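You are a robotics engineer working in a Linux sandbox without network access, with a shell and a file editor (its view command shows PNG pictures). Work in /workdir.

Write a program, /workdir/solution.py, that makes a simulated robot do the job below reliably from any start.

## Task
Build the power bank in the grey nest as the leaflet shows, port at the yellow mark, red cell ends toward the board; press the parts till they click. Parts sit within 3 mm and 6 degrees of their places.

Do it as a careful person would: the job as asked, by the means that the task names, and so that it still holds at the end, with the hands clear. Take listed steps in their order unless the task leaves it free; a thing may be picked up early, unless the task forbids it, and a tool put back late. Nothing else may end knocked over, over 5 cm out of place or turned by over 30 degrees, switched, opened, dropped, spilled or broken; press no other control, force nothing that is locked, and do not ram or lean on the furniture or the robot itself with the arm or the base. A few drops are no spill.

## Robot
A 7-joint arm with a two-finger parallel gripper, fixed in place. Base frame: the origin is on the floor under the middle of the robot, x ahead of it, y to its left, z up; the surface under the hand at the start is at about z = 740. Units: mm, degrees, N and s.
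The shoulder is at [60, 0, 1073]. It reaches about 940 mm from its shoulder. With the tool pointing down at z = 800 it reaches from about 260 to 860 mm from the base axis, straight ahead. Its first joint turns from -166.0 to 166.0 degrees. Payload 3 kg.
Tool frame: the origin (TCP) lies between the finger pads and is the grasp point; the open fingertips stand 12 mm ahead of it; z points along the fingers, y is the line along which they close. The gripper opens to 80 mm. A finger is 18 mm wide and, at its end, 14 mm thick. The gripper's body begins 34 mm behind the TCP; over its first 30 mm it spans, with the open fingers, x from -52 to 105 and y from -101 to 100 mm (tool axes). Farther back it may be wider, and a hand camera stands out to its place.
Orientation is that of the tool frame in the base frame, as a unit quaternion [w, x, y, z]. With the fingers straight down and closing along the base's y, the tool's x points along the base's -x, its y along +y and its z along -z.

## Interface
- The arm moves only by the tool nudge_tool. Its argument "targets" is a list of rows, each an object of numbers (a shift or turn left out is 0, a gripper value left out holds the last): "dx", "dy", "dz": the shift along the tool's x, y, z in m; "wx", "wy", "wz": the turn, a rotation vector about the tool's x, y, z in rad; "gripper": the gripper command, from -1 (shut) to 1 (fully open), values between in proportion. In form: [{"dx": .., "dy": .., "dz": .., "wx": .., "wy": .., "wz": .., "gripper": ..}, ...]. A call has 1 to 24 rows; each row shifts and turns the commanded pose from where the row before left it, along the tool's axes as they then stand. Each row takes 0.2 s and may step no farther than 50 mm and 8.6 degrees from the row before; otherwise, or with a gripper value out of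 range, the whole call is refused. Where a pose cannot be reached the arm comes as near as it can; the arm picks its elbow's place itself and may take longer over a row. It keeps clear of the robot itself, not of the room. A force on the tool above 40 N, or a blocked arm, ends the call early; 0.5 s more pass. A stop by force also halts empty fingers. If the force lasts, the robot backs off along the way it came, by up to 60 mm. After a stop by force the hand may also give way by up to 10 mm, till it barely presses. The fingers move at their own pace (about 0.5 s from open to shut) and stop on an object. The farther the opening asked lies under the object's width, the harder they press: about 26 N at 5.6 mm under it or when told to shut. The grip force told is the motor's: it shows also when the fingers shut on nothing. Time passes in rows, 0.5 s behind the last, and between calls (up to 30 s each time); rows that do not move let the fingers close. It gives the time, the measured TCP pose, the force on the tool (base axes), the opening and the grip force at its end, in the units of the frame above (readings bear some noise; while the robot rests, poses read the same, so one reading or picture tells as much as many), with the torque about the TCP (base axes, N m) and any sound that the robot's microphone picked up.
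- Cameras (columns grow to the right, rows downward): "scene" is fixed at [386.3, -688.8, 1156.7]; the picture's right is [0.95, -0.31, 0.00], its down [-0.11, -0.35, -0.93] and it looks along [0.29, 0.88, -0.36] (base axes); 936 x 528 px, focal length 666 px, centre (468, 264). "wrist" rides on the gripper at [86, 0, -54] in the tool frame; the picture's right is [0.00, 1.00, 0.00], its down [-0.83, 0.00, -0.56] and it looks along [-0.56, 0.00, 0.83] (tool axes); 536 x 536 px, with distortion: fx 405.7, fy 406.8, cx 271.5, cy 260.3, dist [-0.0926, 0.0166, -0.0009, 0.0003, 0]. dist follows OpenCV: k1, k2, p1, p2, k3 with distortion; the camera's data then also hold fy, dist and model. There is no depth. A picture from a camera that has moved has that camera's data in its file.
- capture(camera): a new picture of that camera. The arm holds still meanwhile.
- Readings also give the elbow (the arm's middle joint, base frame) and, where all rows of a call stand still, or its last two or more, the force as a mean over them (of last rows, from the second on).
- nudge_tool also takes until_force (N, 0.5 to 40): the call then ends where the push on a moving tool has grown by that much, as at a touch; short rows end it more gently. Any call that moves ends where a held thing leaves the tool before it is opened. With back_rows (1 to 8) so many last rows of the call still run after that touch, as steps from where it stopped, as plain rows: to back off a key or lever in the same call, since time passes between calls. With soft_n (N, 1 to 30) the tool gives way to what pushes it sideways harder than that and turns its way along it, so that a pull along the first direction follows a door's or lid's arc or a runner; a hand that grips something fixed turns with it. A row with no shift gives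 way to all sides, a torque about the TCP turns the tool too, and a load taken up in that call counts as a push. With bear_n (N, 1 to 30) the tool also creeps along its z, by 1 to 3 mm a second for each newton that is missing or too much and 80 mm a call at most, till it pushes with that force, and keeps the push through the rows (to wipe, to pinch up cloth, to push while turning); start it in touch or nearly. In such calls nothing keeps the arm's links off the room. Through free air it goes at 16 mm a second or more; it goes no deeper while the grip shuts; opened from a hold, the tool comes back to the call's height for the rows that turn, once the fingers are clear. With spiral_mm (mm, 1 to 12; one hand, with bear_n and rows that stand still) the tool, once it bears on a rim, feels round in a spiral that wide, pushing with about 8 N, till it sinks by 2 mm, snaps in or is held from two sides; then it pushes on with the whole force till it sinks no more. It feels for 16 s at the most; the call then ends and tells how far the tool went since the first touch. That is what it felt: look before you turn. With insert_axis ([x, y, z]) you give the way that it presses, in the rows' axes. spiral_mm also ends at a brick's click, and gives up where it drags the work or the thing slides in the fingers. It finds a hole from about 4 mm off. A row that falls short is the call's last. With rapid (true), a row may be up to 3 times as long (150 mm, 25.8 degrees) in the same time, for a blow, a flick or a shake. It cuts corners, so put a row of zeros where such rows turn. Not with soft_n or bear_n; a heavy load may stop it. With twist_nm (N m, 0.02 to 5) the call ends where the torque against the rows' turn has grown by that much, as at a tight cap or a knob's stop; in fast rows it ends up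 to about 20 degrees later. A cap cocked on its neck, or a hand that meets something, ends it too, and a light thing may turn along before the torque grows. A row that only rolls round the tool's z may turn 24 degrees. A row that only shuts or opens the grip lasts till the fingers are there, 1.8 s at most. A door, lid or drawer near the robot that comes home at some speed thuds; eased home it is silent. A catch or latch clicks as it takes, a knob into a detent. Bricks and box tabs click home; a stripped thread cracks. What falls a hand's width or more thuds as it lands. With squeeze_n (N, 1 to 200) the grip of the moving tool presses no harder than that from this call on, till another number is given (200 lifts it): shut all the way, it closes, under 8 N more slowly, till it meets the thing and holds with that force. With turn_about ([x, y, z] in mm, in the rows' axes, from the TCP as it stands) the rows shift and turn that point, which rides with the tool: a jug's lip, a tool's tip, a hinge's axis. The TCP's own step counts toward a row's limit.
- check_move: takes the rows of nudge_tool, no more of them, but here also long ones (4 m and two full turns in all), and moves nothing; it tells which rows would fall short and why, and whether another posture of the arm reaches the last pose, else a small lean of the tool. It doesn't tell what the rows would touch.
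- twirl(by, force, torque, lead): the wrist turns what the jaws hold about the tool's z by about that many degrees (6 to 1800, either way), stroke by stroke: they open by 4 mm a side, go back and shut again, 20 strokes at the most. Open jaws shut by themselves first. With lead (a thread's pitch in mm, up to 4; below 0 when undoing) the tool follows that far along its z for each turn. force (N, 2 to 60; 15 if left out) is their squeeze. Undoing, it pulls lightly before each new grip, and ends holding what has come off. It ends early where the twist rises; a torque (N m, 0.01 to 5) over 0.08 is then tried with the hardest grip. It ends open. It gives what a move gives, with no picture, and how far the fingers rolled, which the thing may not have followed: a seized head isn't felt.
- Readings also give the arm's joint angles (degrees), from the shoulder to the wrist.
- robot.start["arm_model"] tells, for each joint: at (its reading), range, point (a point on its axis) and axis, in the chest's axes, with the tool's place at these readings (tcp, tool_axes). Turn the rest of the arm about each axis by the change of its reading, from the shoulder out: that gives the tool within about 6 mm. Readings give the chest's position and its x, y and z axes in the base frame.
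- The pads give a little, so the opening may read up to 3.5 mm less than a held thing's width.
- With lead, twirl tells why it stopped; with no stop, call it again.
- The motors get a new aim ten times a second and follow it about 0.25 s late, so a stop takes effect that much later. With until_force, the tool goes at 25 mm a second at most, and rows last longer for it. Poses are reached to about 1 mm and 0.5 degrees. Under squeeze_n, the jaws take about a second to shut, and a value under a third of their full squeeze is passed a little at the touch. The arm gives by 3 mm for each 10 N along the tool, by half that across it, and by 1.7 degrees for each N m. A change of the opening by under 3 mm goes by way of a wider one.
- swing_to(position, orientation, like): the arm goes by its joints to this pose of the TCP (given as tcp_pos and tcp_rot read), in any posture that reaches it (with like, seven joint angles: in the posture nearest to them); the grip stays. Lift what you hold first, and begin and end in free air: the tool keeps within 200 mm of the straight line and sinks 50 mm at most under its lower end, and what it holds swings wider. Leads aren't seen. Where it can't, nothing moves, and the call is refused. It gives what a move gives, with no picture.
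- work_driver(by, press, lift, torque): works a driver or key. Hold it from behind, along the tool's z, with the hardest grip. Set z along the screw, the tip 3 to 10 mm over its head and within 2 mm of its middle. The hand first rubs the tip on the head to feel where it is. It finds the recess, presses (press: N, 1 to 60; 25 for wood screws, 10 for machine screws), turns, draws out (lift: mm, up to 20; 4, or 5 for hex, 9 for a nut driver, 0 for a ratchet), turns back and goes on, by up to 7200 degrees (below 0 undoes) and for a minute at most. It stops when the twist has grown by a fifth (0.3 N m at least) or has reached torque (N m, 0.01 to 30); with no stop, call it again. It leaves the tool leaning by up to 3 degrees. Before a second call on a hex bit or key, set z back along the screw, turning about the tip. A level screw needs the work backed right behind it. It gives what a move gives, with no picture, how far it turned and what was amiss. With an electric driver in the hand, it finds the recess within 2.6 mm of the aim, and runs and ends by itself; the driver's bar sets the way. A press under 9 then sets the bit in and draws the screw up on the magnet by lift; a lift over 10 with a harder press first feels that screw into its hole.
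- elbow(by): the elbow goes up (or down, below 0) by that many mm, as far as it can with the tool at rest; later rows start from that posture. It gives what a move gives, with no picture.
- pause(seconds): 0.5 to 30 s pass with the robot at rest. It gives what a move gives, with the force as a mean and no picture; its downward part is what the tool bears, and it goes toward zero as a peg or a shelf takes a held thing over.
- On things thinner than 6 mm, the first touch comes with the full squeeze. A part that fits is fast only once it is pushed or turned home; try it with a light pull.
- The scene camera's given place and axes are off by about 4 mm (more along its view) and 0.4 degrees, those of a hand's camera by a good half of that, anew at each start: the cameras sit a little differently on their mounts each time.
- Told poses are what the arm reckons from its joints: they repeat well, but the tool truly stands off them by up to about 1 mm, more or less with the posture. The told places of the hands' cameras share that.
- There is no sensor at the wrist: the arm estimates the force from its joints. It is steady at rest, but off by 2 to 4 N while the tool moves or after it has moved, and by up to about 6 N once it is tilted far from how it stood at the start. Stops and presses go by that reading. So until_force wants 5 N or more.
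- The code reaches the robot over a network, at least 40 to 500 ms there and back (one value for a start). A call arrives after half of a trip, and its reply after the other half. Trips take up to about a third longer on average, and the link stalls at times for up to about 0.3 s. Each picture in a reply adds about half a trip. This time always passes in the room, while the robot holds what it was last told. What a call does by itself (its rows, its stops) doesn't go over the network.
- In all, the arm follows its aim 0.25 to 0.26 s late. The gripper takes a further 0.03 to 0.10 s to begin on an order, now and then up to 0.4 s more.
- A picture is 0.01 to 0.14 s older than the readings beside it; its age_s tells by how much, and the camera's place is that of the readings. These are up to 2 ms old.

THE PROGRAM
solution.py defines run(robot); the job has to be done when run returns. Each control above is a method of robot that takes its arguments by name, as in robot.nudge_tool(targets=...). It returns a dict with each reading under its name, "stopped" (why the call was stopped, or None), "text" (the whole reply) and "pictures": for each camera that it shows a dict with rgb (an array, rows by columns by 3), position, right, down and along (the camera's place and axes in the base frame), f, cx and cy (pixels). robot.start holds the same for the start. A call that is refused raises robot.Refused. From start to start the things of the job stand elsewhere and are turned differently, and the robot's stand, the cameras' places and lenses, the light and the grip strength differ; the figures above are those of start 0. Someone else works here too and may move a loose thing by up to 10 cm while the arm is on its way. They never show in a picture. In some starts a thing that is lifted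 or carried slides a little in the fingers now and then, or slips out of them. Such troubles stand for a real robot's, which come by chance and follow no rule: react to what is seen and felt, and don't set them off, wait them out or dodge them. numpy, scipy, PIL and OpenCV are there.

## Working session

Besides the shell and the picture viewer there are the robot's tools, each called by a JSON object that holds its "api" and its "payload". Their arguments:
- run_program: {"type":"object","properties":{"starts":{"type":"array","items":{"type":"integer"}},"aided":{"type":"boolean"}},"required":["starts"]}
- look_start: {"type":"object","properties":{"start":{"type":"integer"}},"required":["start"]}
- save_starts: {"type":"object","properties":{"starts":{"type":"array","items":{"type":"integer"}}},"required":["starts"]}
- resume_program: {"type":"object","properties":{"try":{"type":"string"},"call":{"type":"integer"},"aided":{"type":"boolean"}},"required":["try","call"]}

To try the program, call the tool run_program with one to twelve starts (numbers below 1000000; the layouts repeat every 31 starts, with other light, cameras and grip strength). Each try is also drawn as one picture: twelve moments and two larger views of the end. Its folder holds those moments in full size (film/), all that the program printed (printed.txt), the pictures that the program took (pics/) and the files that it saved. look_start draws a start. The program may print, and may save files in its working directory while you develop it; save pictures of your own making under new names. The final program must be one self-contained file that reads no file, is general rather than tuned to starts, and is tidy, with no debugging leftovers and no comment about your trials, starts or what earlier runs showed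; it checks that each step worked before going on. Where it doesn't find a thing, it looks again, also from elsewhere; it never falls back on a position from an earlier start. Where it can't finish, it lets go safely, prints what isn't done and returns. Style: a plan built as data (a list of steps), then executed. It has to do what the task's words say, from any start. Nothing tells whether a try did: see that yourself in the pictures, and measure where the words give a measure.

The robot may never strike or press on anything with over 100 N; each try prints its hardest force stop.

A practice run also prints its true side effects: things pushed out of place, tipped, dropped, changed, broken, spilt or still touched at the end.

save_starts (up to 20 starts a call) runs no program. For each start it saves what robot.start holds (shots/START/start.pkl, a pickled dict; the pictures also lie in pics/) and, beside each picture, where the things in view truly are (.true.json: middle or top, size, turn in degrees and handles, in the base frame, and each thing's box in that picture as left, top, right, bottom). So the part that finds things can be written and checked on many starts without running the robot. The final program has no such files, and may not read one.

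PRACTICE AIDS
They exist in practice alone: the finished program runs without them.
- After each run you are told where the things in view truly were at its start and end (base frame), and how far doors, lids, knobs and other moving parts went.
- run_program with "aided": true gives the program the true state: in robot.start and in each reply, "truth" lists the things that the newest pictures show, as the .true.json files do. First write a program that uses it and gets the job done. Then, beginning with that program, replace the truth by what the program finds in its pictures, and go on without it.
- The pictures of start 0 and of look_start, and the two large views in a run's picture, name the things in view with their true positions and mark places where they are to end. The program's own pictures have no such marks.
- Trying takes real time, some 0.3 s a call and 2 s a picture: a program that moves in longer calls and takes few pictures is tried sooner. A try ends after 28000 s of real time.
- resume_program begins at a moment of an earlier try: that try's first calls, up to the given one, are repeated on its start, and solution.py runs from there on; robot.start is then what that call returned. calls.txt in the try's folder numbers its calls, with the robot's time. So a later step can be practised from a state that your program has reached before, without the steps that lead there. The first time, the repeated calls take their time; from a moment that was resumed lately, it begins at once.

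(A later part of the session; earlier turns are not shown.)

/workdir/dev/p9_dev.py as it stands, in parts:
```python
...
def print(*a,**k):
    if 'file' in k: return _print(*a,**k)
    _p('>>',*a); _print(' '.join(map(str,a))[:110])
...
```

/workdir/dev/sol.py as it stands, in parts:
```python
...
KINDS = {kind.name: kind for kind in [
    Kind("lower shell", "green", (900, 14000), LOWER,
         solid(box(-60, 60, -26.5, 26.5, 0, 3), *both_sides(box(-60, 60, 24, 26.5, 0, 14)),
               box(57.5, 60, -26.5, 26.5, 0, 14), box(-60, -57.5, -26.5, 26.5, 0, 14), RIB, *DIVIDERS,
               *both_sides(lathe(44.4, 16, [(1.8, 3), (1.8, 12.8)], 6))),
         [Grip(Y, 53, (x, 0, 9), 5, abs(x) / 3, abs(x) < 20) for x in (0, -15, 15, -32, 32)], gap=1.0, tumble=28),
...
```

```bash
cd /workdir/dev; cat p5_arm.py p6_bench.py
```

```text
# ---------------------------------------------------------------- the arm

YAW_RANGE = (-108, 198)
LONGEST_REACH = 716.0


def attitude(yaw, lean=(0, 0)):
    """The tool pointing down, turned by yaw and then leant by a level rotation vector."""
    return twist([0, 0, 0, *lean, 0]) @ turn(Z, yaw) @ DOWN


def lean_of(tool):
    axis = np.cross(-Z, tool[:3, 2])
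    return unit(axis)[:2] * np.degrees(np.arctan2(np.linalg.norm(axis), -tool[2, 2]))


class Arm:
    def __init__(self, robot):
        self.robot = robot
        self.shoulder = np.array(robot.start["chest position"]) + robot.start["arm_model"]["point"][1]
        self.camera_error = np.eye(4)
        self.bias = np.zeros(3)
        self.clicks = 0
        self.note(robot.start)
        self.view_of(robot.start["pictures"]["wrist"])

    def note(self, reply):
        w, x, y, z = reply["tcp_rot"]
        self.told = np.array(reply["tcp_pos"])
        self.tool = pose(self.told + self.bias, Rotation.from_quat([x, y, z, w]).as_matrix())
        self.opening, self.force = reply["opening"], np.array(reply["force"])
        self.stopped = reply["stopped"]
        self.listen(reply)

    def listen(self, reply):
        self.clicks += any(sound in str(reply.get("heard")) for sound in ("snap", "click"))

    def view_of(self, picture):
        view = View(picture)
        self.tool = view.tool = view.told @ inv(MOUNT)
        self.bias = self.tool[:3, 3] - self.told
        view.camera = view.told @ self.camera_error
        view.hand = fingers(self.tool, self.opening)
        return view

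    def look(self):
        reply = self.robot.capture(camera="wrist")
        self.listen(reply)
        return self.view_of(reply["pictures"]["wrist"])

    def bearing(self, position):
        x, y = position[:2] - self.shoulder[:2]
        return np.degrees(np.arctan2(y, x))

    def wrist_turn(self, tool):
        """The tool's yaw against the direction in which the arm stretches."""
        yaw = heading(inv(attitude(0, lean_of(tool)) @ inv(DOWN)) @ tool @ inv(DOWN))
        return wrap(yaw - self.bearing(tool[:3, 3]) - 45) + 45

    def stretch(self, tool):
        """Distance from the shoulder to the wrist."""
        offset = tool[:3, 3] - 207 * tool[:3, 2] - self.shoulder
        along = offset @ tool[:3, 2]
        return np.hypot(along, np.sqrt(offset @ offset - along ** 2) - 88)

    def reaches(self, tool, spare=0.0):
        outward = unit((tool[:3, 3] - self.shoulder) * [1, 1, 0])
        return (280 < self.stretch(tool) < LONGEST_REACH - spare and tool[:3, 2] @ outward > -0.64
                and YAW_RANGE[0] + spare < self.wrist_turn(tool) < YAW_RANGE[1] - spare)

    def between(self, a, b, step=45.0):
        """Poses from a to b, turning the way that the wrist can."""
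        yaws = [self.wrist_turn(T) + self.bearing(T[:3, 3]) for T in (a, b)]
        first, last = [np.r_[T[:3, 3], yaw, lean_of(T)] for T, yaw in zip((a, b), yaws)]
        change = last - first
        count = max(np.linalg.norm(change[:3]) / step, (abs(change[3]) + np.linalg.norm(change[4:])) / 8, 1)
        return [pose(v[:3]) @ attitude(v[3], v[4:]) for v in np.linspace(first, last, int(np.ceil(count)) + 1)[1:]]

    def follow(self, poses, opening=None, still=3, **options):
        """Goes through the poses; tells whether nothing stopped it."""
        rows = []
        for a, b in zip([self.tool] + poses, poses):
            v = untwist(inv(a) @ b)
            rows.append(dict(zip(("dx", "dy", "dz", "wx", "wy", "wz"),
                                 map(float, np.r_[v[:3] / 1000, np.radians(v[3:])]))))
        rows += [{"dx": 0.0} for _ in range(still)]
        if opening is not None:
            rows[0]["gripper"] = float(np.clip(opening / 40 - 1, -1, 1))
        for i in range(0, len(rows), 24):
            self.note(self.robot.nudge_tool(targets=rows[i:i + 24], **options))
            if self.stopped:
                return False
        return True

    def move(self, goal, step=45.0, **options):
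        return self.follow(self.between(self.tool, goal, step), **options)

    def trim(self, goal, tolerance):
        """Corrects what the arm's friction leaves of a move, in damped steps."""
        for _ in range(5):
            error = untwist(inv(self.tool @ shift(z=TIP)) @ goal @ shift(z=TIP))
            level = (self.tool[:3, :3] @ error[:3]) * [1, 1, 0.4]
            if np.linalg.norm(level) < tolerance and np.abs(error[3:]).max() < 0.5:
                break
            share = 0.6 if np.linalg.norm(error[:3]) < 2 else 1.0
            if not self.move(self.tool @ twist(share * untwist(inv(self.tool) @ goal)), still=2):
                return False
        return True

    def grip(self, opening):
        self.follow([], opening, still=4)


# ---------------------------------------------------------------- what is known of the table

def distance(points, obstacles):
    """Least distance of points from the (bodies, pose) in obstacles."""
    least = np.inf
    for bodies, T in obstacles:
        local = apply(inv(T), points)
        for body in bodies:
            near = local[((local - body.centre) ** 2).sum(1) < (body.radius + 15) ** 2]
            if len(near):
                least = min(least, (near @ body.planes[:, :3].T + body.planes[:, 3]).max(1).min())
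    return least


def as_obstacles(scene):
    return [([body for body, _ in shape.bodies], T) for shape, T in scene]


class Bench:
    def __init__(self):
        self.home = self.nest = None    # the nest as first measured, and as the arm finds it now
        self.base = None                # the frame of the lower shell in the nest
        self.leaflet, self.clutter, self.views = [], [], []
        self.loose, self.fitted = [], []    # parts; and (kind, seat)

    def parts(self, without=None):
        return ([(kind, self.base @ seat) for kind, seat in self.fitted]
                + [(part.kind, part.pose) for part in self.loose if part is not without])

    def scenery(self, without=None):
        return [(NEST, self.nest)] + [(kind.shape, T) for kind, T in self.parts(without)]

    def obstacles(self, without=None):
        return [(kind.solids, T) for kind, T in self.parts(without)] + as_obstacles([(NEST, self.nest)]) + self.clutter

    def roof(self):
        """The height above which the hand and its load can cross the table."""
        return max([TABLE_Z + 29] + [apply(T, kind.shape.corners)[:, 2].max() + 4 for kind, T in self.parts()])

    def clear_of_leaflet(self, points):
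        return distance(points, as_obstacles(self.leaflet)) > 4.5

    def free_seats(self, step):
        return [seat for seat in step.seats if not any(seat is taken for _, taken in self.fitted)]

    def seat_of(self, part, step):
        """The seat in which a part stands ready to be pressed, or None."""
        for seat in self.free_seats(step):
            for S in part.kind.symmetries:
                error = untwist(inv(self.base @ seat) @ part.pose @ S)
                if np.linalg.norm(error[:2]) < 2.5 and error[2] < step.proud + 2.5 and np.linalg.norm(error[3:]) < 10:
                    return seat
        return None

    def bare(self, points):
        """Tells whether points of the table have been seen empty and nothing is known to lie there now."""
        seen = np.zeros(len(points), bool)
        for view, table in self.views:
            pixels = np.clip(np.round(view.project(points)), 0, view.size - 1).astype(int)
            seen |= table[pixels[:, 1], pixels[:, 0]]
        return seen.mean() > 0.97 and distance(points + 3 * Z, self.obstacles()) > 2.5

    def add(self, part):
        """Notes a loose part, in place of what was thought to lie there."""
        apart = max(14, 0.7 * (part.kind.shape.high - part.kind.shape.low)[:2].min())
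        self.loose = [other for other in self.loose if other.kind.colour != part.kind.colour
                      or np.linalg.norm(other.centre - part.centre) > apart] + [part]

    def take_stock(self, views):
        """Notes the loose parts, the bare table and the low holders in views from afar."""
        self.views = [(view, colour_mask(view, "table")) for view in views]
        for colour in dict.fromkeys(kind.colour for kind in KINDS.values()):
            kinds, scenery = lookalikes(colour), self.scenery()
            found = [locate([view], kind, spot, lying(kind, kind.rests[:1]), True, scenery)
                     for view in views for spot in spots_of(view, kinds[0], scenery + self.leaflet) for kind in kinds]
            for part in sorted(found, key=lambda part: part.merit):
                if part.agrees > 0.45:
                    self.add(part)
        for view in views:
            for colour, height in (("white", 9.0), ("black", 7.0)):
                for outline in blobs(view, colour, TABLE_Z + height, 700, 7000, self.scenery() + self.leaflet):
                    hull = cv2.convexHull(outline)[:, 0]
                    corners = np.vstack([np.c_[hull, np.full(len(hull), TABLE_Z + z)] for z in (0, height)])
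                    self.clutter.append((solid(corners), LEVEL))

    def measure(self, part, prior, views, reaches):
        """Refines a loose part's pose; tells whether the newest view still shows it there."""
        kind, others = part.kind, self.scenery(part) + self.leaflet
        spread = (5, 5, 0.6, 0.3, 0.3, 8) if part.flat else (5, 5, 0.8, 1.5, 1.5, 8)
        T, agrees = fit_part(views, kind, prior, spread, others, reaches=reaches, start=part.pose)
        if len(views) > 1:
            agrees = fit(views[-1:], kind.shape, T, [0.3] * 6, others, reaches=(3, 2))[1]
        there = agrees > (0.15 if len(views) > 1 else max(0.3, 0.5 * part.agrees))
        if there:
            part.pose = T
        return there

    def measure_build(self, view, held):
        """Corrects the nest for the arm's present posture, and the shell for its play in the nest."""
        parts = [(kind.shape, seat) for kind, seat in self.fitted]
        T, agrees = fit([view], NEST, self.home, (1.5, 1.5, 0.5, 0.2, 0.2, 0.5),
                        [(shape, self.base @ seat) for shape, seat in parts] + held, reaches=(5, 3, 2), start=self.nest)
        if agrees > 0.4:
            self.base, self.nest = T @ inv(self.nest) @ self.base, T
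        if parts:
            T, agrees = fit([view], merged(parts), self.nest @ SHELL_IN_NEST, (0.6, 0.6, 0.2, 0.1, 0.1, 0.4),
                            [(NEST, self.nest)] + held, reaches=(4, 3, 2), start=self.base)
            if agrees > 0.4:
                self.base = T


# ---------------------------------------------------------------- choosing poses for the hand

@dataclass
class Grasp:
    grip: Grip
    tool: np.ndarray    # in the part's frame
    opening: float      # on the way in

    def in_hand(self):
        """The part's pose in the tool once the pads have centred it and turned it square."""
        T = inv(self.tool)
        point, axis = apply(T, self.grip.point), T[:3, :3] @ self.grip.axis
        swing = np.cross(axis * np.sign(axis[1]), Y)
        return pose(point * [1, 0, 1]) @ twist([0, 0, 0, *np.degrees(swing)]) @ pose(-point) @ T


def release_pose(kind, rest, grip, in_hand):
    """The tool's pose over the origin from which a held part comes to lie as in rest, or None.

    Upright, the part is set down; into the other rests it may tip and sink the last bit by itself.
    """
    hold = min((rest @ S @ inv(in_hand) for S in kind.symmetries), key=lambda T: T[2, 2])
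    points = hand_points(min(80, grip.width + 8))
    for tip, sink in [(0, 0)] if rest is kind.rests[0] else product((0, 8, 16), (0, 5)):
        T = twist([0, 0, 0, *-tip * unit(lean_of(hold)), 0]) @ hold
        T = raised(T, sink - lowest(T @ in_hand, kind.corners))
        if T[2, 2] < -0.62 and lowest(T, points) > 0.3:
            return T
    return None


class Planner:
    def __init__(self, arm, bench):
        self.arm, self.bench = arm, bench

    def viewpoints(self, point, range_, turns=(0, 45, -45, 90, -90, 170), tilts=(0, -15, 12, -30)):
        """Free poses from which the camera sees a point in the middle of its picture."""
        points = hand_points(80)
        for extra, tilt, angle in product((0, 40, 90, 160), tilts, turns):
            R = turn(Z, self.arm.bearing(point) + angle) @ turn(Y, -tilt) @ DOWN
            tool = pose(point - apply(R @ MOUNT, Z * (range_ + extra))) @ R
            hand = apply(tool, points)
            if self.arm.reaches(tool, 10) and hand[:, 2].min() > TABLE_Z + 45 and self.bench.clear_of_leaflet(hand):
                yield tool

    def grasps(self, part, tries=None):
        """Ways to take a part, the plainest first."""
        kind, options = part.kind, []
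        pitches = np.radians(np.arange(-52, 53, 4))
        for grip in kind.grips:
            point, axis = apply(part.pose, grip.point), part.pose[:3, :3] @ grip.axis
            if kind.round_about == 0 and grip.axis[0] == 0:
                axis = unit(np.cross(Z, part.pose[:3, 0]))
                grip = replace(grip, axis=part.pose[:3, :3].T @ axis)
            if abs(axis[2]) > 0.7:
                continue
            for across in (axis, -axis):
                down = unit(across * across[2] - Z)
                level = pose(point, np.c_[np.cross(across, down), across, down])
                approach = np.c_[np.sin(pitches), 0 * pitches, np.cos(pitches)] @ (inv(part.pose) @ level)[:3, :3].T
                askew = np.abs(np.arcsin(approach[:, 0])) if kind.round_about == 0 else np.arccos(-approach[:, 2] * 0.9999)
                costs = (np.degrees(0.4 * np.abs(pitches) + 0.6 * askew) + grip.cost + 60 * abs(axis[2])
                         + abs(self.arm.wrist_turn(level) - 45) / 60)
                options += [(cost + 2.5 * abs(roll), grip, level, pitch, roll)
                            for cost, pitch in zip(costs, pitches) for roll in (0, 4, -4, 8, -8, 12, -12, 16, -16)
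                            if grip.width * np.sin(np.radians(abs(roll))) < 10]
        others = self.bench.obstacles(part)
        for _, grip, level, pitch, roll in sorted(options, key=lambda option: option[0])[:tries]:
            aimed = level @ turn(X, roll) @ turn(Y, np.degrees(pitch)) @ shift(z=grip.bite - TIP)
            if not self.arm.reaches(aimed, 6):
                continue
            for opening in (min(80, grip.width + 12), grip.width + 7):
                points = hand_points(opening)
                lift = max(0, TABLE_Z + 1 - lowest(aimed, points))
                tool = raised(aimed, lift)
                hand, grasp = apply(tool, points), Grasp(grip, inv(part.pose) @ tool, opening)
                if (lift <= 8 * abs(np.sin(pitch)) and self.bench.clear_of_leaflet(hand)
                        and distance(hand, [(kind.solids, part.pose)]) > 0.5
                        and min(distance(hand - back * tool[:3, 2], others) for back in (0, 15)) > 1.5
                        and distance(hand_points(grip.width + 1), [(kind.solids, grasp.in_hand())]) > 0):
                    yield grasp
                    break

    def direct_grasp(self, part, step):
        """A grasp that lets the part be fitted without putting it down, or None."""
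        return next((grasp for grasp in islice(self.grasps(part), 60)
                     if self.seating(step, grasp.grip, grasp.in_hand())), None)

    def dragging(self, part):
        """How to slide a part to where it can be grasped: (pose of the shut hand on its top, shift), or None."""
        arm, bench, shape = self.arm, self.bench, part.kind.shape
        others = bench.obstacles(part) + as_obstacles(bench.leaflet)
        body = apply(part.pose, surface(box(*np.c_[shape.low, shape.high].ravel()), 5))
        top, points = np.r_[part.centre[:2], body[:, 2].max()], hand_points(0)
        bearing, middle = arm.bearing(top), arm.shoulder[:2] + [500, 0]
        tools = [pose(top) @ attitude(bearing + yaw, -lean * turn(Z, bearing)[:2, 1]) @ shift(z=-TIP)
                 for lean in (0, 10, 20, 30) for yaw in (0, 30, -30, 60, -60, 90, -90)]
        ways = [length * turn(Z, angle)[:3, 0] for length in (35, 60, 90, 125) for angle in range(0, 360, 10)]
        for way in sorted(ways, key=lambda way: np.linalg.norm(way) + np.linalg.norm((top + way)[:2] - middle) / 2):
            stages = np.linspace(0.2 * way, way, 9)
            if (any(distance(body + stage, others) < 1.5 for stage in stages)
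                    or len(list(self.grasps(replace(part, pose=pose(way) @ part.pose), 40))) < 8):
                continue
            for tool in tools:
                if all(arm.reaches(pose(stage) @ tool, 6) and distance(apply(tool, points) + stage, others) > 4.5
                       for stage in (0 * way, *stages)):
                    return tool, way
        return None

    def seating(self, step, grip, in_hand):
        """How a part held like this gets to its seat: (its pose there, height at which to let go), or None."""
        if not grip.fitting:
            return None
        kind, seat = step.kind, self.bench.free_seats(step)[0]
        tools = [self.bench.base @ seat @ S @ inv(in_hand) for S in kind.symmetries]
        leans = np.array([np.linalg.norm(lean_of(T)) for T in tools])
        costs = leans + [abs(self.arm.wrist_turn(T) - 80) / 40 for T in tools]
        points, obstacles = hand_points(grip.width + RELEASE), self.bench.obstacles()
        for k in np.argsort(costs)[:8]:
            hand = apply(tools[k], points)
            if leans[k] < 30 and self.arm.reaches(tools[k], 2) and self.bench.clear_of_leaflet(hand):
                for height in np.arange(0, kind.gap + 0.1, 0.5):
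                    if distance(hand + height * Z, obstacles) > 0.3:
                        return seat @ kind.symmetries[k], height
        return None

    def promising(self, part, step, handier):
        """Tells whether a part that lay like this could be fitted, or else be laid in one of the handier rests."""
        grasp = next(self.grasps(part, 200), None)
        return grasp and (any(release_pose(part.kind, rest, grasp.grip, grasp.in_hand()) is not None for rest in handier)
                          or self.direct_grasp(part, step))

    def parking(self, step, grip, in_hand):
        """A pose over the table in which to let go of the held part, so as to take it in a better way, or None."""
        arm, bench, kind = self.arm, self.bench, step.kind
        ring = np.vstack([lathe(0, 0, [(r, TABLE_Z)], 24) for r in np.arange(5, kind.size / 2 + 36, 8)])
        spots = [arm.shoulder[:2] + r * turn(Z, a)[:2, 0] for r in range(440, 721, 35) for a in range(-32, 45, 4)]
        spots = sorted((spot for spot in spots if bench.bare(ring + [*spot, 0])),
                       key=lambda spot: np.linalg.norm(spot - arm.tool[:2, 3]))
        points, obstacles, last_resort = hand_points(min(80, grip.width + 8)), bench.obstacles(), None

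        def free(tool):
            hand = apply(tool, points)
            return arm.reaches(tool, 12) and distance(hand, obstacles) > 3 and bench.clear_of_leaflet(hand)

        for k, rest in enumerate(kind.rests):
            hold = release_pose(kind, rest, grip, in_hand)
            if hold is None:
                continue
            places = (shift(*spot, TABLE_Z) @ turn(Z, heading(arm.tool) - heading(hold) + angle)
                      for spot in spots[::2] for angle in sorted(range(-160, 181, 20), key=abs))
            for place in islice((place for place in places if free(place @ hold)), 60):
                if self.promising(Part(kind, place @ rest), step, kind.rests[:k]):
                    return place @ hold @ in_hand
                if last_resort is None:
                    last_resort = place @ hold @ in_hand
        return last_resort
```

```bash
cd /workdir/dev; cat p7_job.py p9_dev.py f_drop.py chain.py
```

```text
# ---------------------------------------------------------------- the job

class Unfinished(Exception):
    """The job cannot go on."""


class Retry(Exception):
    """A part is not where or how it should be; it has to be looked for again."""


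class Job:
    def __init__(self, robot):
        self.arm, self.bench = Arm(robot), Bench()
        self.planner = Planner(self.arm, self.bench)
        self.held = self.grip = None
        self.as_gripped = self.in_hand = None   # the held part's pose in the tool, at first and now
        self.seen_gripped = 0.0                 # share of its edges seen at first
        self.swing = 0.0                        # by how much it may have swung unseen
        self.trail = []     # places where the part in work has last been

    # ---- getting about

    def go(self, goal, step, **options):
        if not self.arm.move(goal, step, **options):
            raise Retry(self.arm.stopped)

    def load(self, opening):
        """Points of the hand and of what it holds, which may slide down and swing between the pads."""
        points = [hand_points(opening)]
        if self.held:
            points += [apply(shift(z=5) @ swung(self.in_hand, share * self.swing), self.held.kind.corners)
                       for share in (-1, -0.5, 0, 0.5, 1)]
        return np.vstack(points)

    def travel(self, goal, opening=None):
        """Lifts and crosses above everything on the table. An empty hand then comes down at goal."""
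        arm, roof = self.arm, self.bench.roof()
        points = self.load(max(arm.opening, opening or 0))

        def lifted(T):
            return raised(T, max(0, roof - lowest(T, points)))

        def drawn_in(T, by):
            return pose(-by * unit((T[:3, 3] - arm.shoulder) * [1, 1, 0])) @ T

        start, end = lifted(arm.tool), lifted(goal)
        for out, back in [(0, 0), (70, 0), (0, 70), (70, 70), (150, 150), (240, 240)]:
            stops = [start] + [drawn_in(T, by) for T, by in ((start, out), (end, back)) if by] + [end]
            path = [lifted(T) for a, b in zip(stops, stops[1:]) for T in arm.between(a, b, 20 if self.held else 40)]
            if all(arm.stretch(T) < LONGEST_REACH and self.bench.clear_of_leaflet(apply(T, points)) for T in path[:-1]):
                break
        if start[2, 3] - arm.tool[2, 3] > 2:
            self.go(start, 15, still=0)
        if not arm.follow(path if self.held else path + arm.between(end, goal, 15), opening):
            raise Retry(arm.stopped)

    def look_from(self, tool):
        self.travel(tool, 80)
        return self.arm.look()

    def overview(self, bearing, radius, height=290):
        return self.look_from(shift(*self.arm.shoulder[:2], TABLE_Z + height) @ turn(Z, bearing) @ shift(radius)
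                              @ turn(Y, 12) @ DOWN)

    # ---- finding things

    def survey(self):
        """Finds the leaflet, the nest and the parts, and calibrates the camera."""
        bench, views = self.bench, []
        for bearings, radius in (((-24, -2, 20, 42), 470), ((60, 30, 8, -14, -45), 400)):
            views += [self.overview(bearing, radius) for bearing in bearings]
            bench.leaflet = find_leaflet(views)
            nest = find_nest(views, bench.leaflet)
            if nest is not None and bench.leaflet:
                break
        if nest is None:
            raise Unfinished("the nest was not found")
        close = [self.look_from(tool)
                 for range_, angle, tilt in [(230, 170, -10), (200, 90, 0), (200, 0, 15), (220, 0, -25), (200, -85, 0)]
                 for tool in islice(self.planner.viewpoints(nest[:3, 3] + 9 * Z, range_, [angle], [tilt, tilt / 2, 0]), 1)]
        nest, self.arm.camera_error, agrees = calibrate(close + views, nest)
        if agrees < 0.5:
            raise Unfinished("the nest could not be measured")
        bench.home, bench.nest, bench.base = nest, nest, nest @ SHELL_IN_NEST
        bench.leaflet = find_leaflet(views) or bench.leaflet
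        bench.take_stock(views)

    def lookouts(self):
        """Views round the places where a lost part has been, then of the whole table."""
        for turns in ((0, 45, -45), (90, -90, 170)):
            for point in self.trail[::-1]:
                for tool in islice(self.planner.viewpoints(np.array([*point[:2], TABLE_Z]), 280, turns), 1):
                    yield self.look_from(tool)
        for (radius, height), bearing in product(((470, 290), (590, 220), (340, 250)), (-42, -22, -2, 18, 38, 55)):
            yield self.overview(bearing, radius, height)

    def leads(self, kind):
        """Places where a part of a kind may lie; one that has gone astray comes before those that are known."""
        bench, tried = self.bench, []
        known = [part for part in bench.loose if part.kind is kind]
        if known and not self.trail:
            part = min(known, key=lambda part: np.linalg.norm(part.centre - self.arm.shoulder))
            bench.loose.remove(part)
            self.trail = [part.centre]
            yield part.centre
        last = (self.trail or [bench.nest[:3, 3]])[-1]
        for view in self.lookouts():
            view.expect(bench.scenery())
            for spot in sorted(spots_of(view, kind, bench.leaflet), key=lambda spot: np.linalg.norm(spot - last)):
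                if sum(np.linalg.norm(spot - other) < 15 for other in tried) < 2:
                    tried.append(spot)
                    yield spot

    def search(self, kind):
        for spot in self.leads(kind):
            part = self.inspect(kind, spot)
            if part:
                self.bench.add(part)
                if part.kind is kind:
                    return part
        raise Unfinished(f"no loose {kind.name} was found")

    def inspect(self, kind, spot):
        """Looks at a spot from two sides. Returns the part of that colour there, however it lies, or None."""
        views, points, scenery = [], [], self.bench.scenery()
        for tool in self.planner.viewpoints(spot, 130 + kind.size / 2):
            if all((tool @ MOUNT)[:3, 2] @ view.camera[:3, 2] < 0.92 for view in views):
                view = self.look_from(tool)
                view.expect(scenery)
                near = [s for s in spots_of(view, kind, self.bench.leaflet) if np.linalg.norm(s - spot) < 45]
                if not near and not views:
                    break
                views.append(view)
                points.append(min(near, key=lambda s: np.linalg.norm(s - spot), default=spot))
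                if len(views) == 2:
                    break
        if not views:
            return None
        middle = crossing(views, points)
        found = [locate(views, other, middle, lying(other, other.rests) if flat else fallen(other), flat, scenery)
                 for other in lookalikes(kind.colour) for flat in (True, False)]
        part = max(found, key=lambda part: part.merit * (1.12 if part.flat else 1))
        return part if part.agrees > 0.42 else None

    # ---- handling parts

    def drag(self, part):
        """Slides a part out of a tight spot under the shut fingertips."""
        arm, plan = self.arm, self.planner.dragging(part)
        if plan is None:
            raise Unfinished(f"the {part.kind.name} lies where the hand cannot get at it")
        tool, way = plan
        self.travel(raised(tool, 20), 0)
        arm.move(raised(tool, -8), 3, until_force=6)
        arm.follow([], still=5, bear_n=8)
        arm.move(pose(way) @ arm.tool, 4, bear_n=8)
        self.trail.append(part.centre + way)
        self.go(raised(arm.tool, 25), 8)

    def pick(self, part, step):
        """Takes a part, by a grasp that lets it be fitted if there is one."""
        arm, name, prior, views, grasp = self.arm, part.kind.name, part.pose, [], None
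        for _ in range(5):
            grasp = self.planner.direct_grasp(part, step) or next(self.planner.grasps(part), grasp)
            if grasp is None:
                self.drag(part)
                raise Retry(f"the {name} had to be slid out of a tight spot")
            hover = raised(part.pose @ grasp.tool @ shift(z=-20), 28)
            if views and np.abs(untwist(inv(hover) @ arm.tool)).max() < 8:
                break
            self.travel(hover, grasp.opening)
            views = [arm.look()]
            if not self.bench.measure(part, prior, views, (10, 6, 4, 2)):
                raise Retry(f"the {name} is no longer where it was")
        for back in (16, 0):
            goal = part.pose @ grasp.tool @ shift(z=-back)
            self.go(goal, 8, opening=grasp.opening, until_force=10)
            arm.trim(goal, 0.6)
            views.append(arm.look())
            if not self.bench.measure(part, prior, views, (4, 2)):
                raise Retry(f"the {name} is no longer where it was")
        grip, squared = grasp.grip, replace(grasp, tool=inv(part.pose) @ arm.tool).in_hand()
        arm.grip(0)
        if not grip.width - 5 < arm.opening < grip.width + 2.5:
            arm.grip(grasp.opening)
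            raise Retry(f"the fingers did not close properly on the {name}")
        self.bench.loose.remove(part)
        view = arm.look()
        T, agrees = fit_part([view], part.kind, view.tool @ squared, (0.4, 0.5, 0.4, 1, 2, 1), self.bench.scenery(),
                             view.tool)
        self.held, self.grip, self.seen_gripped, self.swing = part, grip, agrees, 22
        self.as_gripped = self.in_hand = inv(view.tool) @ T if agrees > 0.45 else squared
        self.go(raised(arm.tool, 15), 5)

    def check_grip(self):
        if self.arm.opening < 3:
            raise Retry(f"the {self.held.kind.name} has left the hand")

    def check_hold(self, view):
        """Measures how far the held part has slid or swung between the fingers. Tells whether it is seen."""
        self.check_grip()
        tool, others = view.tool, self.bench.scenery()
        kind = self.held.kind
        fits = [fit_part([view], kind, tool @ self.as_gripped, (0.15, 0.25, 2, 0.6, 2, 0.4), others, tool,
                         reaches=(5, 3, 2), start=tool @ shift(z=slide) @ self.in_hand) for slide in (0, 2.5, 5)]
        T, agrees = max(fits, key=lambda found: found[1] + 0.08 * (found is fits[0]))
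        if agrees < 0.7 * self.seen_gripped:
            fits = [fit_part([view], kind, tool @ shift(z=slide) @ swung(self.in_hand, angle), (2, 0.5, 3, 1, 6, 1),
                             others, tool, reaches=(12, 8, 5, 3, 2)) for angle in range(-49, 50, 7) for slide in (0, 4)]
            wide = max(fits, key=lambda found: found[1])
            if wide[1] > max(agrees + 0.12, 0.45):
                T, agrees = wide
                self.as_gripped = inv(tool) @ T
        if agrees > 0.4:
            self.in_hand = inv(tool) @ T
        self.swing = 22 if agrees > 0.25 else 90
        return agrees > 0.25

    def let_go(self, room):
        """Opens the fingers by room and lifts them."""
        self.check_grip()
        arm, self.held = self.arm, None
        self.trail.append(arm.tool[:3, 3])
        arm.grip(min(80, max(self.grip.width + room, arm.opening + 4.6)))
        clear = raised(arm.tool, 25)
        if not arm.move(clear, 8):
            self.go(clear, 8)

    def set_aside(self, step):
        """Puts the held part on a free spot of the table."""
        arm = self.arm
        T = self.planner.parking(step, self.grip, self.in_hand)
        if T is None:
            raise Unfinished(f"there is no free spot for the {step.kind.name}")
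        self.travel(T @ inv(self.in_hand))
        before = self.in_hand
        self.check_hold(arm.look())
        if np.abs(untwist(inv(before) @ self.in_hand)[3:]).max() > 10:
            raise Retry(f"the {step.kind.name} has swung in the hand")
        tool = T @ inv(self.in_hand)
        if arm.move(raised(tool, 6), 5, until_force=12) and arm.trim(raised(tool, 6), 0.8):
            arm.move(raised(tool, -0.8), 1.5, until_force=12)
        self.let_go(8)

    def insert(self, step):
        """Lowers the held part into its seat and lets go. Tells whether that worked."""
        arm, bench, part = self.arm, self.bench, self.held
        for clearance in (18, 10, None):
            plan = self.planner.seating(step, self.grip, self.in_hand)
            if plan is None:
                return False
            seat, height = plan
            goal = bench.base @ seat @ inv(self.in_hand)
            if clearance:
                above = raised(goal, step.proud + clearance)
                if clearance > 10 or np.abs(untwist(inv(goal) @ arm.tool)[3:]).max() > 5:
                    self.travel(above)
                if clearance == 10:
                    self.go(above, 6, until_force=10)
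                view = arm.look()
                if not self.check_hold(view):
                    return False
                bench.measure_build(view, [(part.kind.shape, view.tool @ self.in_hand)])
        if not arm.trim(raised(goal, step.proud + 8), 0.3):
            raise Retry(arm.stopped)
        arm.move(raised(goal, max(height or -2, step.proud - 2)), 1.0, until_force=12)
        self.check_grip()
        guided = goal[2, 3] + max(height, step.proud) + 2.6
        if arm.tool[2, 3] > guided:
            arm.follow([], still=20, bear_n=9, spiral_mm=3, insert_axis=(-arm.tool[2, :3]).tolist())
        if arm.tool[2, 3] > guided:
            self.go(raised(arm.tool, 12), 6)
            return False
        self.let_go(RELEASE)
        part.pose, agrees = fit_part([arm.look()], part.kind, raised(bench.base @ seat, step.proud),
                                     (0.7, 0.7, 3, 3, 3, 2), bench.scenery())
        part.flat = False
        bench.loose.append(part)
        if agrees < 0.3 or bench.seat_of(part, step) is None:
            raise Retry(f"the {part.kind.name} does not stand in its seat")
        return True

    def press(self, part, step, clicks):
        """Presses a part home with the shut fingers, till it has clicked and feels low enough."""
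        arm, bench = self.arm, self.bench
        seat = bench.seat_of(part, step)
        start = step.proud + 6
        for point, overtravel in step.presses:
            tops = [pose(apply(bench.base @ seat, point)) @ attitude(heading(bench.base) + yaw) @ shift(z=-TIP)
                    for yaw in (0, 180)]
            top = min(tops, key=lambda T: abs(arm.wrist_turn(T) - 60))
            self.travel(raised(top, start + 10), 0)
            self.go(raised(top, start), 5, until_force=10)
            arm.trim(raised(top, start), 0.6)
            if not arm.move(raised(top, -overtravel), (start + overtravel) / 20, until_force=34):
                arm.move(raised(top, -4), 2, until_force=20)
            height = arm.tool[2, 3] - top[2, 3]
            self.go(raised(top, start + 20), 8)
            if height < 2.4 and (arm.clicks > clicks or not step.clicks):
                break
        if height >= 2.4:
            raise Retry(f"the {part.kind.name} stands {height:.1f} mm too high")
        if step.clicks and arm.clicks == clicks:
            print(f"{step.label}: it is down in its seat, but no click was heard")
        bench.loose.remove(part)
        bench.fitted.append((part.kind, seat))

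    def carry_out(self, step):
        self.trail, part, clicks, pressed = [], None, self.arm.clicks, False
        for _ in range(20):
            try:
                if self.held:
                    self.set_aside(step)
                if part not in self.bench.loose:
                    part = self.search(step.kind)
                self.trail = [part.centre]
                if pressed or self.bench.seat_of(part, step) is None:
                    pressed = False
                    self.pick(part, step)
                    if not self.insert(step):
                        continue
                pressed = True
                self.press(part, step, clicks)
                return
            except Retry as reason:
                print(f"{step.label}: {reason}")
                if self.held and self.arm.opening < 3:
                    self.held = None
                    self.trail.append(self.arm.tool[:3, 3])
                if part in self.bench.loose:
                    self.bench.loose.remove(part)
        raise Unfinished(f"the {step.kind.name} would not go in")

    def stand_clear(self, step):
        """Puts down what is still held and lifts the open hand."""
        arm = self.arm
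        with suppress(Unfinished, Retry):
            if self.held:
                self.set_aside(step)
        if self.held:
            arm.move(raised(arm.tool, TABLE_Z + TIP - arm.tool[2, 3]), 5, until_force=8)
            arm.grip(min(80, arm.opening + 8))
        arm.move(raised(arm.tool, 40), 10)
        arm.move(pose(-80 * unit((arm.tool[:3, 3] - arm.shoulder) * [1, 1, 0])) @ raised(arm.tool, 80), 30, opening=80)


def run(robot):
    job, pending = Job(robot), list(PLAN)
    try:
        job.survey()
        while pending:
            job.carry_out(pending[0])
            pending.pop(0)
    except (Unfinished, Retry, robot.Refused) as reason:
        print(f"Stopped: {reason}. Not done: {', '.join(step.label for step in pending)}.")
    job.stand_clear(pending[0] if pending else None)


# ======== dev hooks
import pickle, time, traceback, sys
_LOG=[]; _T0=time.time(); _PICS=[]; _TRUTH=[None]; _JOB=[None]; _CASES=[]
_F=open('log.txt','w')
def _p(*a): print(*a,file=_F,flush=True)
_print=print
def print(*a,**k):
    if 'file' in k: return _print(*a,**k)
    _p('>>',*a); _print(' '.join(map(str,a))[:110])
def _f(T): return f"{np.round(T[:3,3],2).tolist()} yaw {heading(T):.2f} tilt {np.degrees(np.arccos(np.clip(T[2,2],-1,1))):.1f}"
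_vo=Arm.view_of
def _view_of(self,picture):
    b=self.bias.copy(); v=_vo(self,picture); v.n=len(_PICS); _PICS.append((picture,self.opening,self.camera_error)); _p(f'  PIC {v.n} dbias {np.round(self.bias-b,2)}'); return v
Arm.view_of=_view_of
_fit=fit
def fit(views,shape,T,spread,others=(),axes=np.eye(4),reaches=(6,3,2),start=None):
    R,q=_fit(views,shape,T,spread,others,axes,reaches,start)
    f=sys._getframe(1)
    if f.f_code.co_name=='fit_part': f=f.f_back
    who=f.f_code.co_name
    name=next((k for k,v in KINDS.items() if v.shape is shape),'nest' if shape is NEST else 'whole')
    _LOG.append((views[-1].n,who,name,R,q))
    if who not in('locate','find_nest','check_hold'):
        pv=pose(apply(T,shape.centre),axes[:3,:3]); _p(f'    fit {who} {name} pic {views[-1].n} q {q:.2f} d {np.round(untwist(inv(pv)@R@inv(T)@pv),2).tolist()} -> {_f(R)}')
    return R,q
_loc=locate
def locate(views,kind,middle,attitudes,flat,others):
    r=_loc(views,kind,middle,attitudes,flat,others)
    _p(f'    locate {kind.name} pics {[v.n for v in views]} mid {np.round(middle).tolist()} n {len(attitudes)} flat {flat} q {r.agrees:.2f} merit {r.merit:.0f}',np.round(r.centre,1).tolist(),_f(r.pose))
    return r
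def _tr(r): return [(t['name'][:7],t.get('centre'),t.get('yaw'),t.get('tilt')) for t in r if 'leaf' not in t['name']]
_listen=Arm.listen
def _li(self,reply):
    _listen(self,reply); self.truth=reply.get('truth',[])
    if 'pictures' in reply and 'tcp_pos' not in reply or sys._getframe(1).f_code.co_name=='look': _TRUTH.append((len(_PICS),self.truth))
    if reply.get('heard') or reply.get('stopped'): _p('  !!',reply.get('heard'),reply.get('stopped'))
Arm.listen=_li
_cal=calibrate
def calibrate(v,n):
    r=_cal(v,n); _p('CAL',_f(r[0]),np.round(untwist(r[1]),2),round(r[2],2)); return r
_note=Arm.note
def _nt(self,reply):
    _note(self,reply); self.reply=reply
Arm.note=_nt
_fo=Arm.follow
def _follow(self,poses,opening=None,still=3,**o):
    r=_fo(self,poses,opening,still,**o); f=sys._getframe(1)
    while f.f_code.co_name in('move','grip','go','_faulty','<lambda>'): f=f.f_back
    e=np.r_[self.tool[:3,3]-poses[-1][:3,3],untwist(pose(rotation=self.tool[:3,:3]@poses[-1][:3,:3].T))[3:]] if poses else np.zeros(0)
    _p(f"  t{self.reply['time_s']} {f.f_code.co_name} n{len(poses)} at {np.round(self.tool[:3,3],1).tolist()} err {np.round(e,1).tolist()} F {self.force.tolist()} op {self.opening} {o or ''}"+(f" J {np.round(self.reply['joint angles']).astype(int).tolist()}" if f.f_code.co_name=='travel' else ''))
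    return r
Arm.follow=_follow
def _wrap(name,show):
    g=getattr(Job,name)
    def w(self,*a,**k):
        _JOB[0]=self; r=g(self,*a,**k); show(self,r,*a); return r
    setattr(Job,name,w)
_wrap('survey',lambda s,r:_p('SURVEY',*[f'\n   {p.kind.name} {_f(p.pose)}' for p in s.bench.loose],'\n   leaflet',[(_f(l[1]),l[0].low,l[0].high) for l in s.bench.leaflet],'clutter',[np.round(c[0][0].centre[:2]).tolist() for c in s.bench.clutter]))
_wrap('pick',lambda s,r,p,st:_p('PICKED',p.kind.name,'lean',np.round(lean_of(s.arm.tool),1),'turn',round(s.arm.wrist_turn(s.arm.tool)),'stretch',round(s.arm.stretch(s.arm.tool)),'grip',s.grip.width,s.grip.point,s.grip.bite))
def _insp(s,r,k,spot):
    b=s.bench; _CASES.append(dict(kind=k.name,spot=spot,pic=len(_PICS)-1,nest=b.nest,parts=[(a.name,T) for a,T in b.parts()],truth=s.arm.truth,found=r and r.pose))
    _p('INSPECT',k.name,np.round(spot),r and (np.round(r.centre,1).tolist(),_f(r.pose),r.flat),'truth',[t for t in _tr(s.arm.truth) if np.linalg.norm(np.array(t[1])-spot)<50])
_wrap('inspect',_insp)
_wrap('check_hold',lambda s,r,v:_p('    HOLD',s.held.kind.name,'pic',v.n,'q',sorted([round(float(l[4]),2) for l in _LOG[-33:] if l[0]==v.n and l[1]=='check_hold'])[::-1][:3],'n',len([1 for l in _LOG[-33:] if l[0]==v.n and l[1]=='check_hold']),'ref',round(s.seen_gripped,2),'d',np.round(untwist(pose(-apply(s.as_gripped,s.held.kind.shape.centre))@s.in_hand@inv(s.as_gripped)@pose(apply(s.as_gripped,s.held.kind.shape.centre))),2).tolist()))
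_wrap('set_aside',lambda s,r,st:_p('ASIDE',st.label,np.round(s.trail[-1]),'lean',np.round(lean_of(s.arm.tool)),'part',_f(s.arm.tool@s.in_hand)))
_wrap('carry_out',lambda s,r,st:_p('DONE',st.label,'clicks',s.arm.clicks,'cpu',round(time.process_time())))
_run=run
def run(robot):
    try: _run(robot)
    except Exception: traceback.print_exc(file=sys.stdout); traceback.print_exc(file=_F)
    pickle.dump((_PICS,_LOG),open('dev.pkl','wb')); pickle.dump((_TRUTH[1:],_CASES),open('truth.pkl','wb'))

# ---- practice only: let parts go in mid-carry
_DROPS=dict(COUNTS); _RNG=[None]
_plain=Arm.follow
def _faulty(self,poses,opening=None,still=3,**o):
    job=_JOB[0]; f=sys._getframe(1)
    if _RNG[0] is None: _RNG[0]=np.random.default_rng(int(abs(self.robot.start['pictures']['wrist']['rgb'].sum()))+SEED)
    if f.f_code.co_name=='travel' and job and job.held and f.f_back.f_code.co_name=='insert' and len(poses)>=MINLEN and _DROPS.get(job.held.kind.name,0)>0:
        _DROPS[job.held.kind.name]-=1
        k=int(_RNG[0].uniform(*WHERE)*len(poses)); k=min(k,len(poses)-1); poses=poses[:k+3]
        if len(poses)>20: _plain(self,poses[:-20],None,0); k-=len(poses)-20; poses=poses[-20:]
        rows=[dict(zip(("dx","dy","dz","wx","wy","wz"),map(float,np.r_[v[:3]/1000,np.radians(v[3:])]))) for v in (untwist(inv(a)@b) for a,b in zip([self.tool]+poses,poses))]+[{"dx":0.0} for _ in range(3)]
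        rows[k]['gripper']=float(min(1,(self.opening+7)/40-1)); rows[-1]['gripper']=-1.0
        self.note(self.robot.nudge_tool(targets=rows)); _plain(self,[],0,4)
        if self.opening>3: _plain(self,[],self.opening+8,4); _plain(self,[raised(self.tool,25)],None,3); _plain(self,[],0,4)
        _p('INJECT drop',job.held.kind.name,np.round(poses[k][:3,3])); self.stopped='let go on purpose'; return False
    return _plain(self,poses,opening,still,**o)
Arm.follow=_faulty
from lay import *
import time
L=layouts(); rng=np.random.default_rng(1)
def setup(s,upto):
    j=job(s,L[s]); b=j.bench
    for step in PLAN[:upto]:
        c=[p for p in b.loose if p.kind is step.kind]
        if c: b.loose.remove(c[0])
        b.fitted.append((step.kind,b.free_seats(step)[0]))
    step=PLAN[upto]; b.loose=[p for p in b.loose if p.kind is not step.kind]
    b.bare=lambda pts: distance(pts+3*Z,b.obstacles())>2.5 and distance(pts+3*Z,as_obstacles(b.leaflet))>2.5
    return j,step
def tilt(T): return round(np.degrees(np.arccos(np.clip(T[2,2],-1,1))))
def settle(k,T):
    if k.name=='cell': return T
    rests=[r for r in k.rests if not(k.name=='button' and tilt(r)==90)]
    R,S=max(((r,S) for r in rests for S in k.symmetries),key=lambda x:(x[0]@x[1])[2,:3]@T[2,:3])
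    R=R@S; return shift(*T[:2,3],740+rng.uniform(-.7,1.2))@turn(Z,heading(T@inv(R)))@R
def chain(j,step,T):
    k=step.kind; b=j.bench; out=[]
    for _ in range(7):
        part=Part(k,T); g=j.planner.direct_grasp(part,step)
        if g: return True,out+[f'fit(lean {np.linalg.norm(lean_of(T@g.tool)):.0f})']
        g=next(j.planner.grasps(part),None)
        if g is None:
            d=j.planner.dragging(part)
            if d is None: return False,out+['NOGRASP']
            out.append('drag'); T=pose(d[1])@T; continue
        j.arm.tool=T@g.tool; T2=j.planner.parking(step,g.grip,g.in_hand())
        if T2 is None: return False,out+['NOPARK']
        out.append(f"w{g.grip.width:.0f} {np.linalg.norm(lean_of(T@g.tool)):.0f}>{np.linalg.norm(lean_of(T2@inv(g.in_hand()))):.0f}={tilt(T2)}"); T=T2
        T=settle(k,T)
    return False,out
if __name__=='__main__':
  N=int(sys.argv[2]) if len(sys.argv)>2 else 6
  for upto in eval(sys.argv[1]):
    k=PLAN[upto].kind
    for rest in k.rests[1:]:
        for trial in range(N):
            s=rng.choice(sorted(L)); j,step=setup(s,upto)
            while True:
                p=rng.uniform([520,-300],[800,300]); T=shift(*p,740+rng.uniform(-.7,1.2))@turn(Z,rng.uniform(0,360))@rest
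                if distance(apply(T,k.shape.corners),j.bench.obstacles()+as_obstacles(j.bench.leaflet))>14: break
            t=time.time(); print(k.name,tilt(rest),'x' if abs(rest[2,1])>0.1 else 'y',p.round(),*chain(j,step,T),f'{time.time()-t:.0f}s',flush=True)
```

```bash
cd /workdir/dev; cat ed.py; cat lay.py | head -50; cat > x.py <<'EOF'
from sol import *
from scipy.spatial import ConvexHull
for name in ('board',):
    k=KINDS[name]; h=ConvexHull(k.corners)
    com=np.array([-1,0,3.2])
    eq=np.unique(h.equations.round(3),axis=0)
    for e in eq:
        n=e[:3]; d=-(e[3]+n@com); foot=com+d*n
        if (h.equations[:,:3]@foot+h.equations[:,3]).max()<0.02:
            print(n.round(2), 'tilt',np.degrees(np.arccos(-n[2])).round(1),'h',d.round(1))
EOF
OMP_NUM_THREADS=1 python3 x.py; ls ../runs 2>/dev/null | tail -5; ls /workdir
```

```text
def sub(f,old,new,n=1):
    s=open(f).read(); assert old in s,(f,old[:60]); open(f,'w').write(s.replace(old,new,n))
def between(f,a,b,new):
    s=open(f).read(); i=s.index(a); j=s.index(b,i); open(f,'w').write(s[:i]+new+s[j:])
import glob,re,pickle,sys
import sol
from sol import *
class R: pass
LEAF={}
for d in sorted(glob.glob('/workdir/runs/02[1-9]_*/truth.pkl')):
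    for n,tr in pickle.load(open(d,'rb'))[0]:
        for x in tr:
            if 'leaf' in x['name']: LEAF[int(d.split('start')[1].split('/')[0])%31]=x
def P(s):
    m=re.search(r'\[([-\d., ]+)\] yaw ([-\d.]+)',s); p=eval('['+m[1]+']'); return p,float(m[2])
def layouts():
    out={}
    for d in sorted(glob.glob('/workdir/runs/0[2-9][0-9]_*')):
        s=int(d.split('start')[1])%31
        try: t=open(d+'/log.txt').read()
        except OSError: continue
        if 'SURVEY' in t and d.split('/')[-1]>='021': out[s]=t
        elif 'SURVEY' in t: out.setdefault(s,t)
    return out
def job(s,t):
    r=R(); r.start=pickle.load(open(f'/workdir/shots/{s}/start.pkl','rb')); j=Job(r); b=j.bench
    p,y=P(re.search(r'^CAL.*',t,re.M)[0]); b.home=b.nest=shift(p[0],p[1],741)@turn(Z,y); b.base=b.nest@SHELL_IN_NEST
    for l in t[t.index('SURVEY'):].split('\n')[1:]:
        l=l.strip()
        if l.startswith('leaflet'):
            p,y=P(l); a=[eval(x) for x in re.findall(r'array\((\[.*?\])\)',l)]; left,right=a[0][1],a[1][1]
            T=shift(*p)@turn(Z,y)
            if s in LEAF: T=shift(*LEAF[s]['centre'][:2],740)@turn(Z,LEAF[s]['yaw']+90)@shift(-90); left,right=-212,212
            b.leaflet=[(Shape([(np.vstack([layer(-6.5, 190, left, right, 0), layer(145, 150, left, right, 267)]), WHITE)]), T)]
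            break
        k=KINDS[l[:l.index(' [')]]; p,y=P(l); b.loose.append(Part(k,shift(p[0],p[1],740.2)@turn(Z,y)@k.rests[0]))
    return j
[-0.91  0.    0.4 ] tilt 113.9 h 12.5
[-0.85  0.    0.53] tilt 121.8 h 12.6
[ 0.  0. -1.] tilt 0.0 h 3.2
[0.01 0.12 0.99] tilt 173.2 h 7.0
[ 1. -0.  0.] tilt 90.0 h 16.8
025_start33
025_start35
025_start40
025_start47
025_start59
dev
pics
runs
shots
solution.py
start0
```

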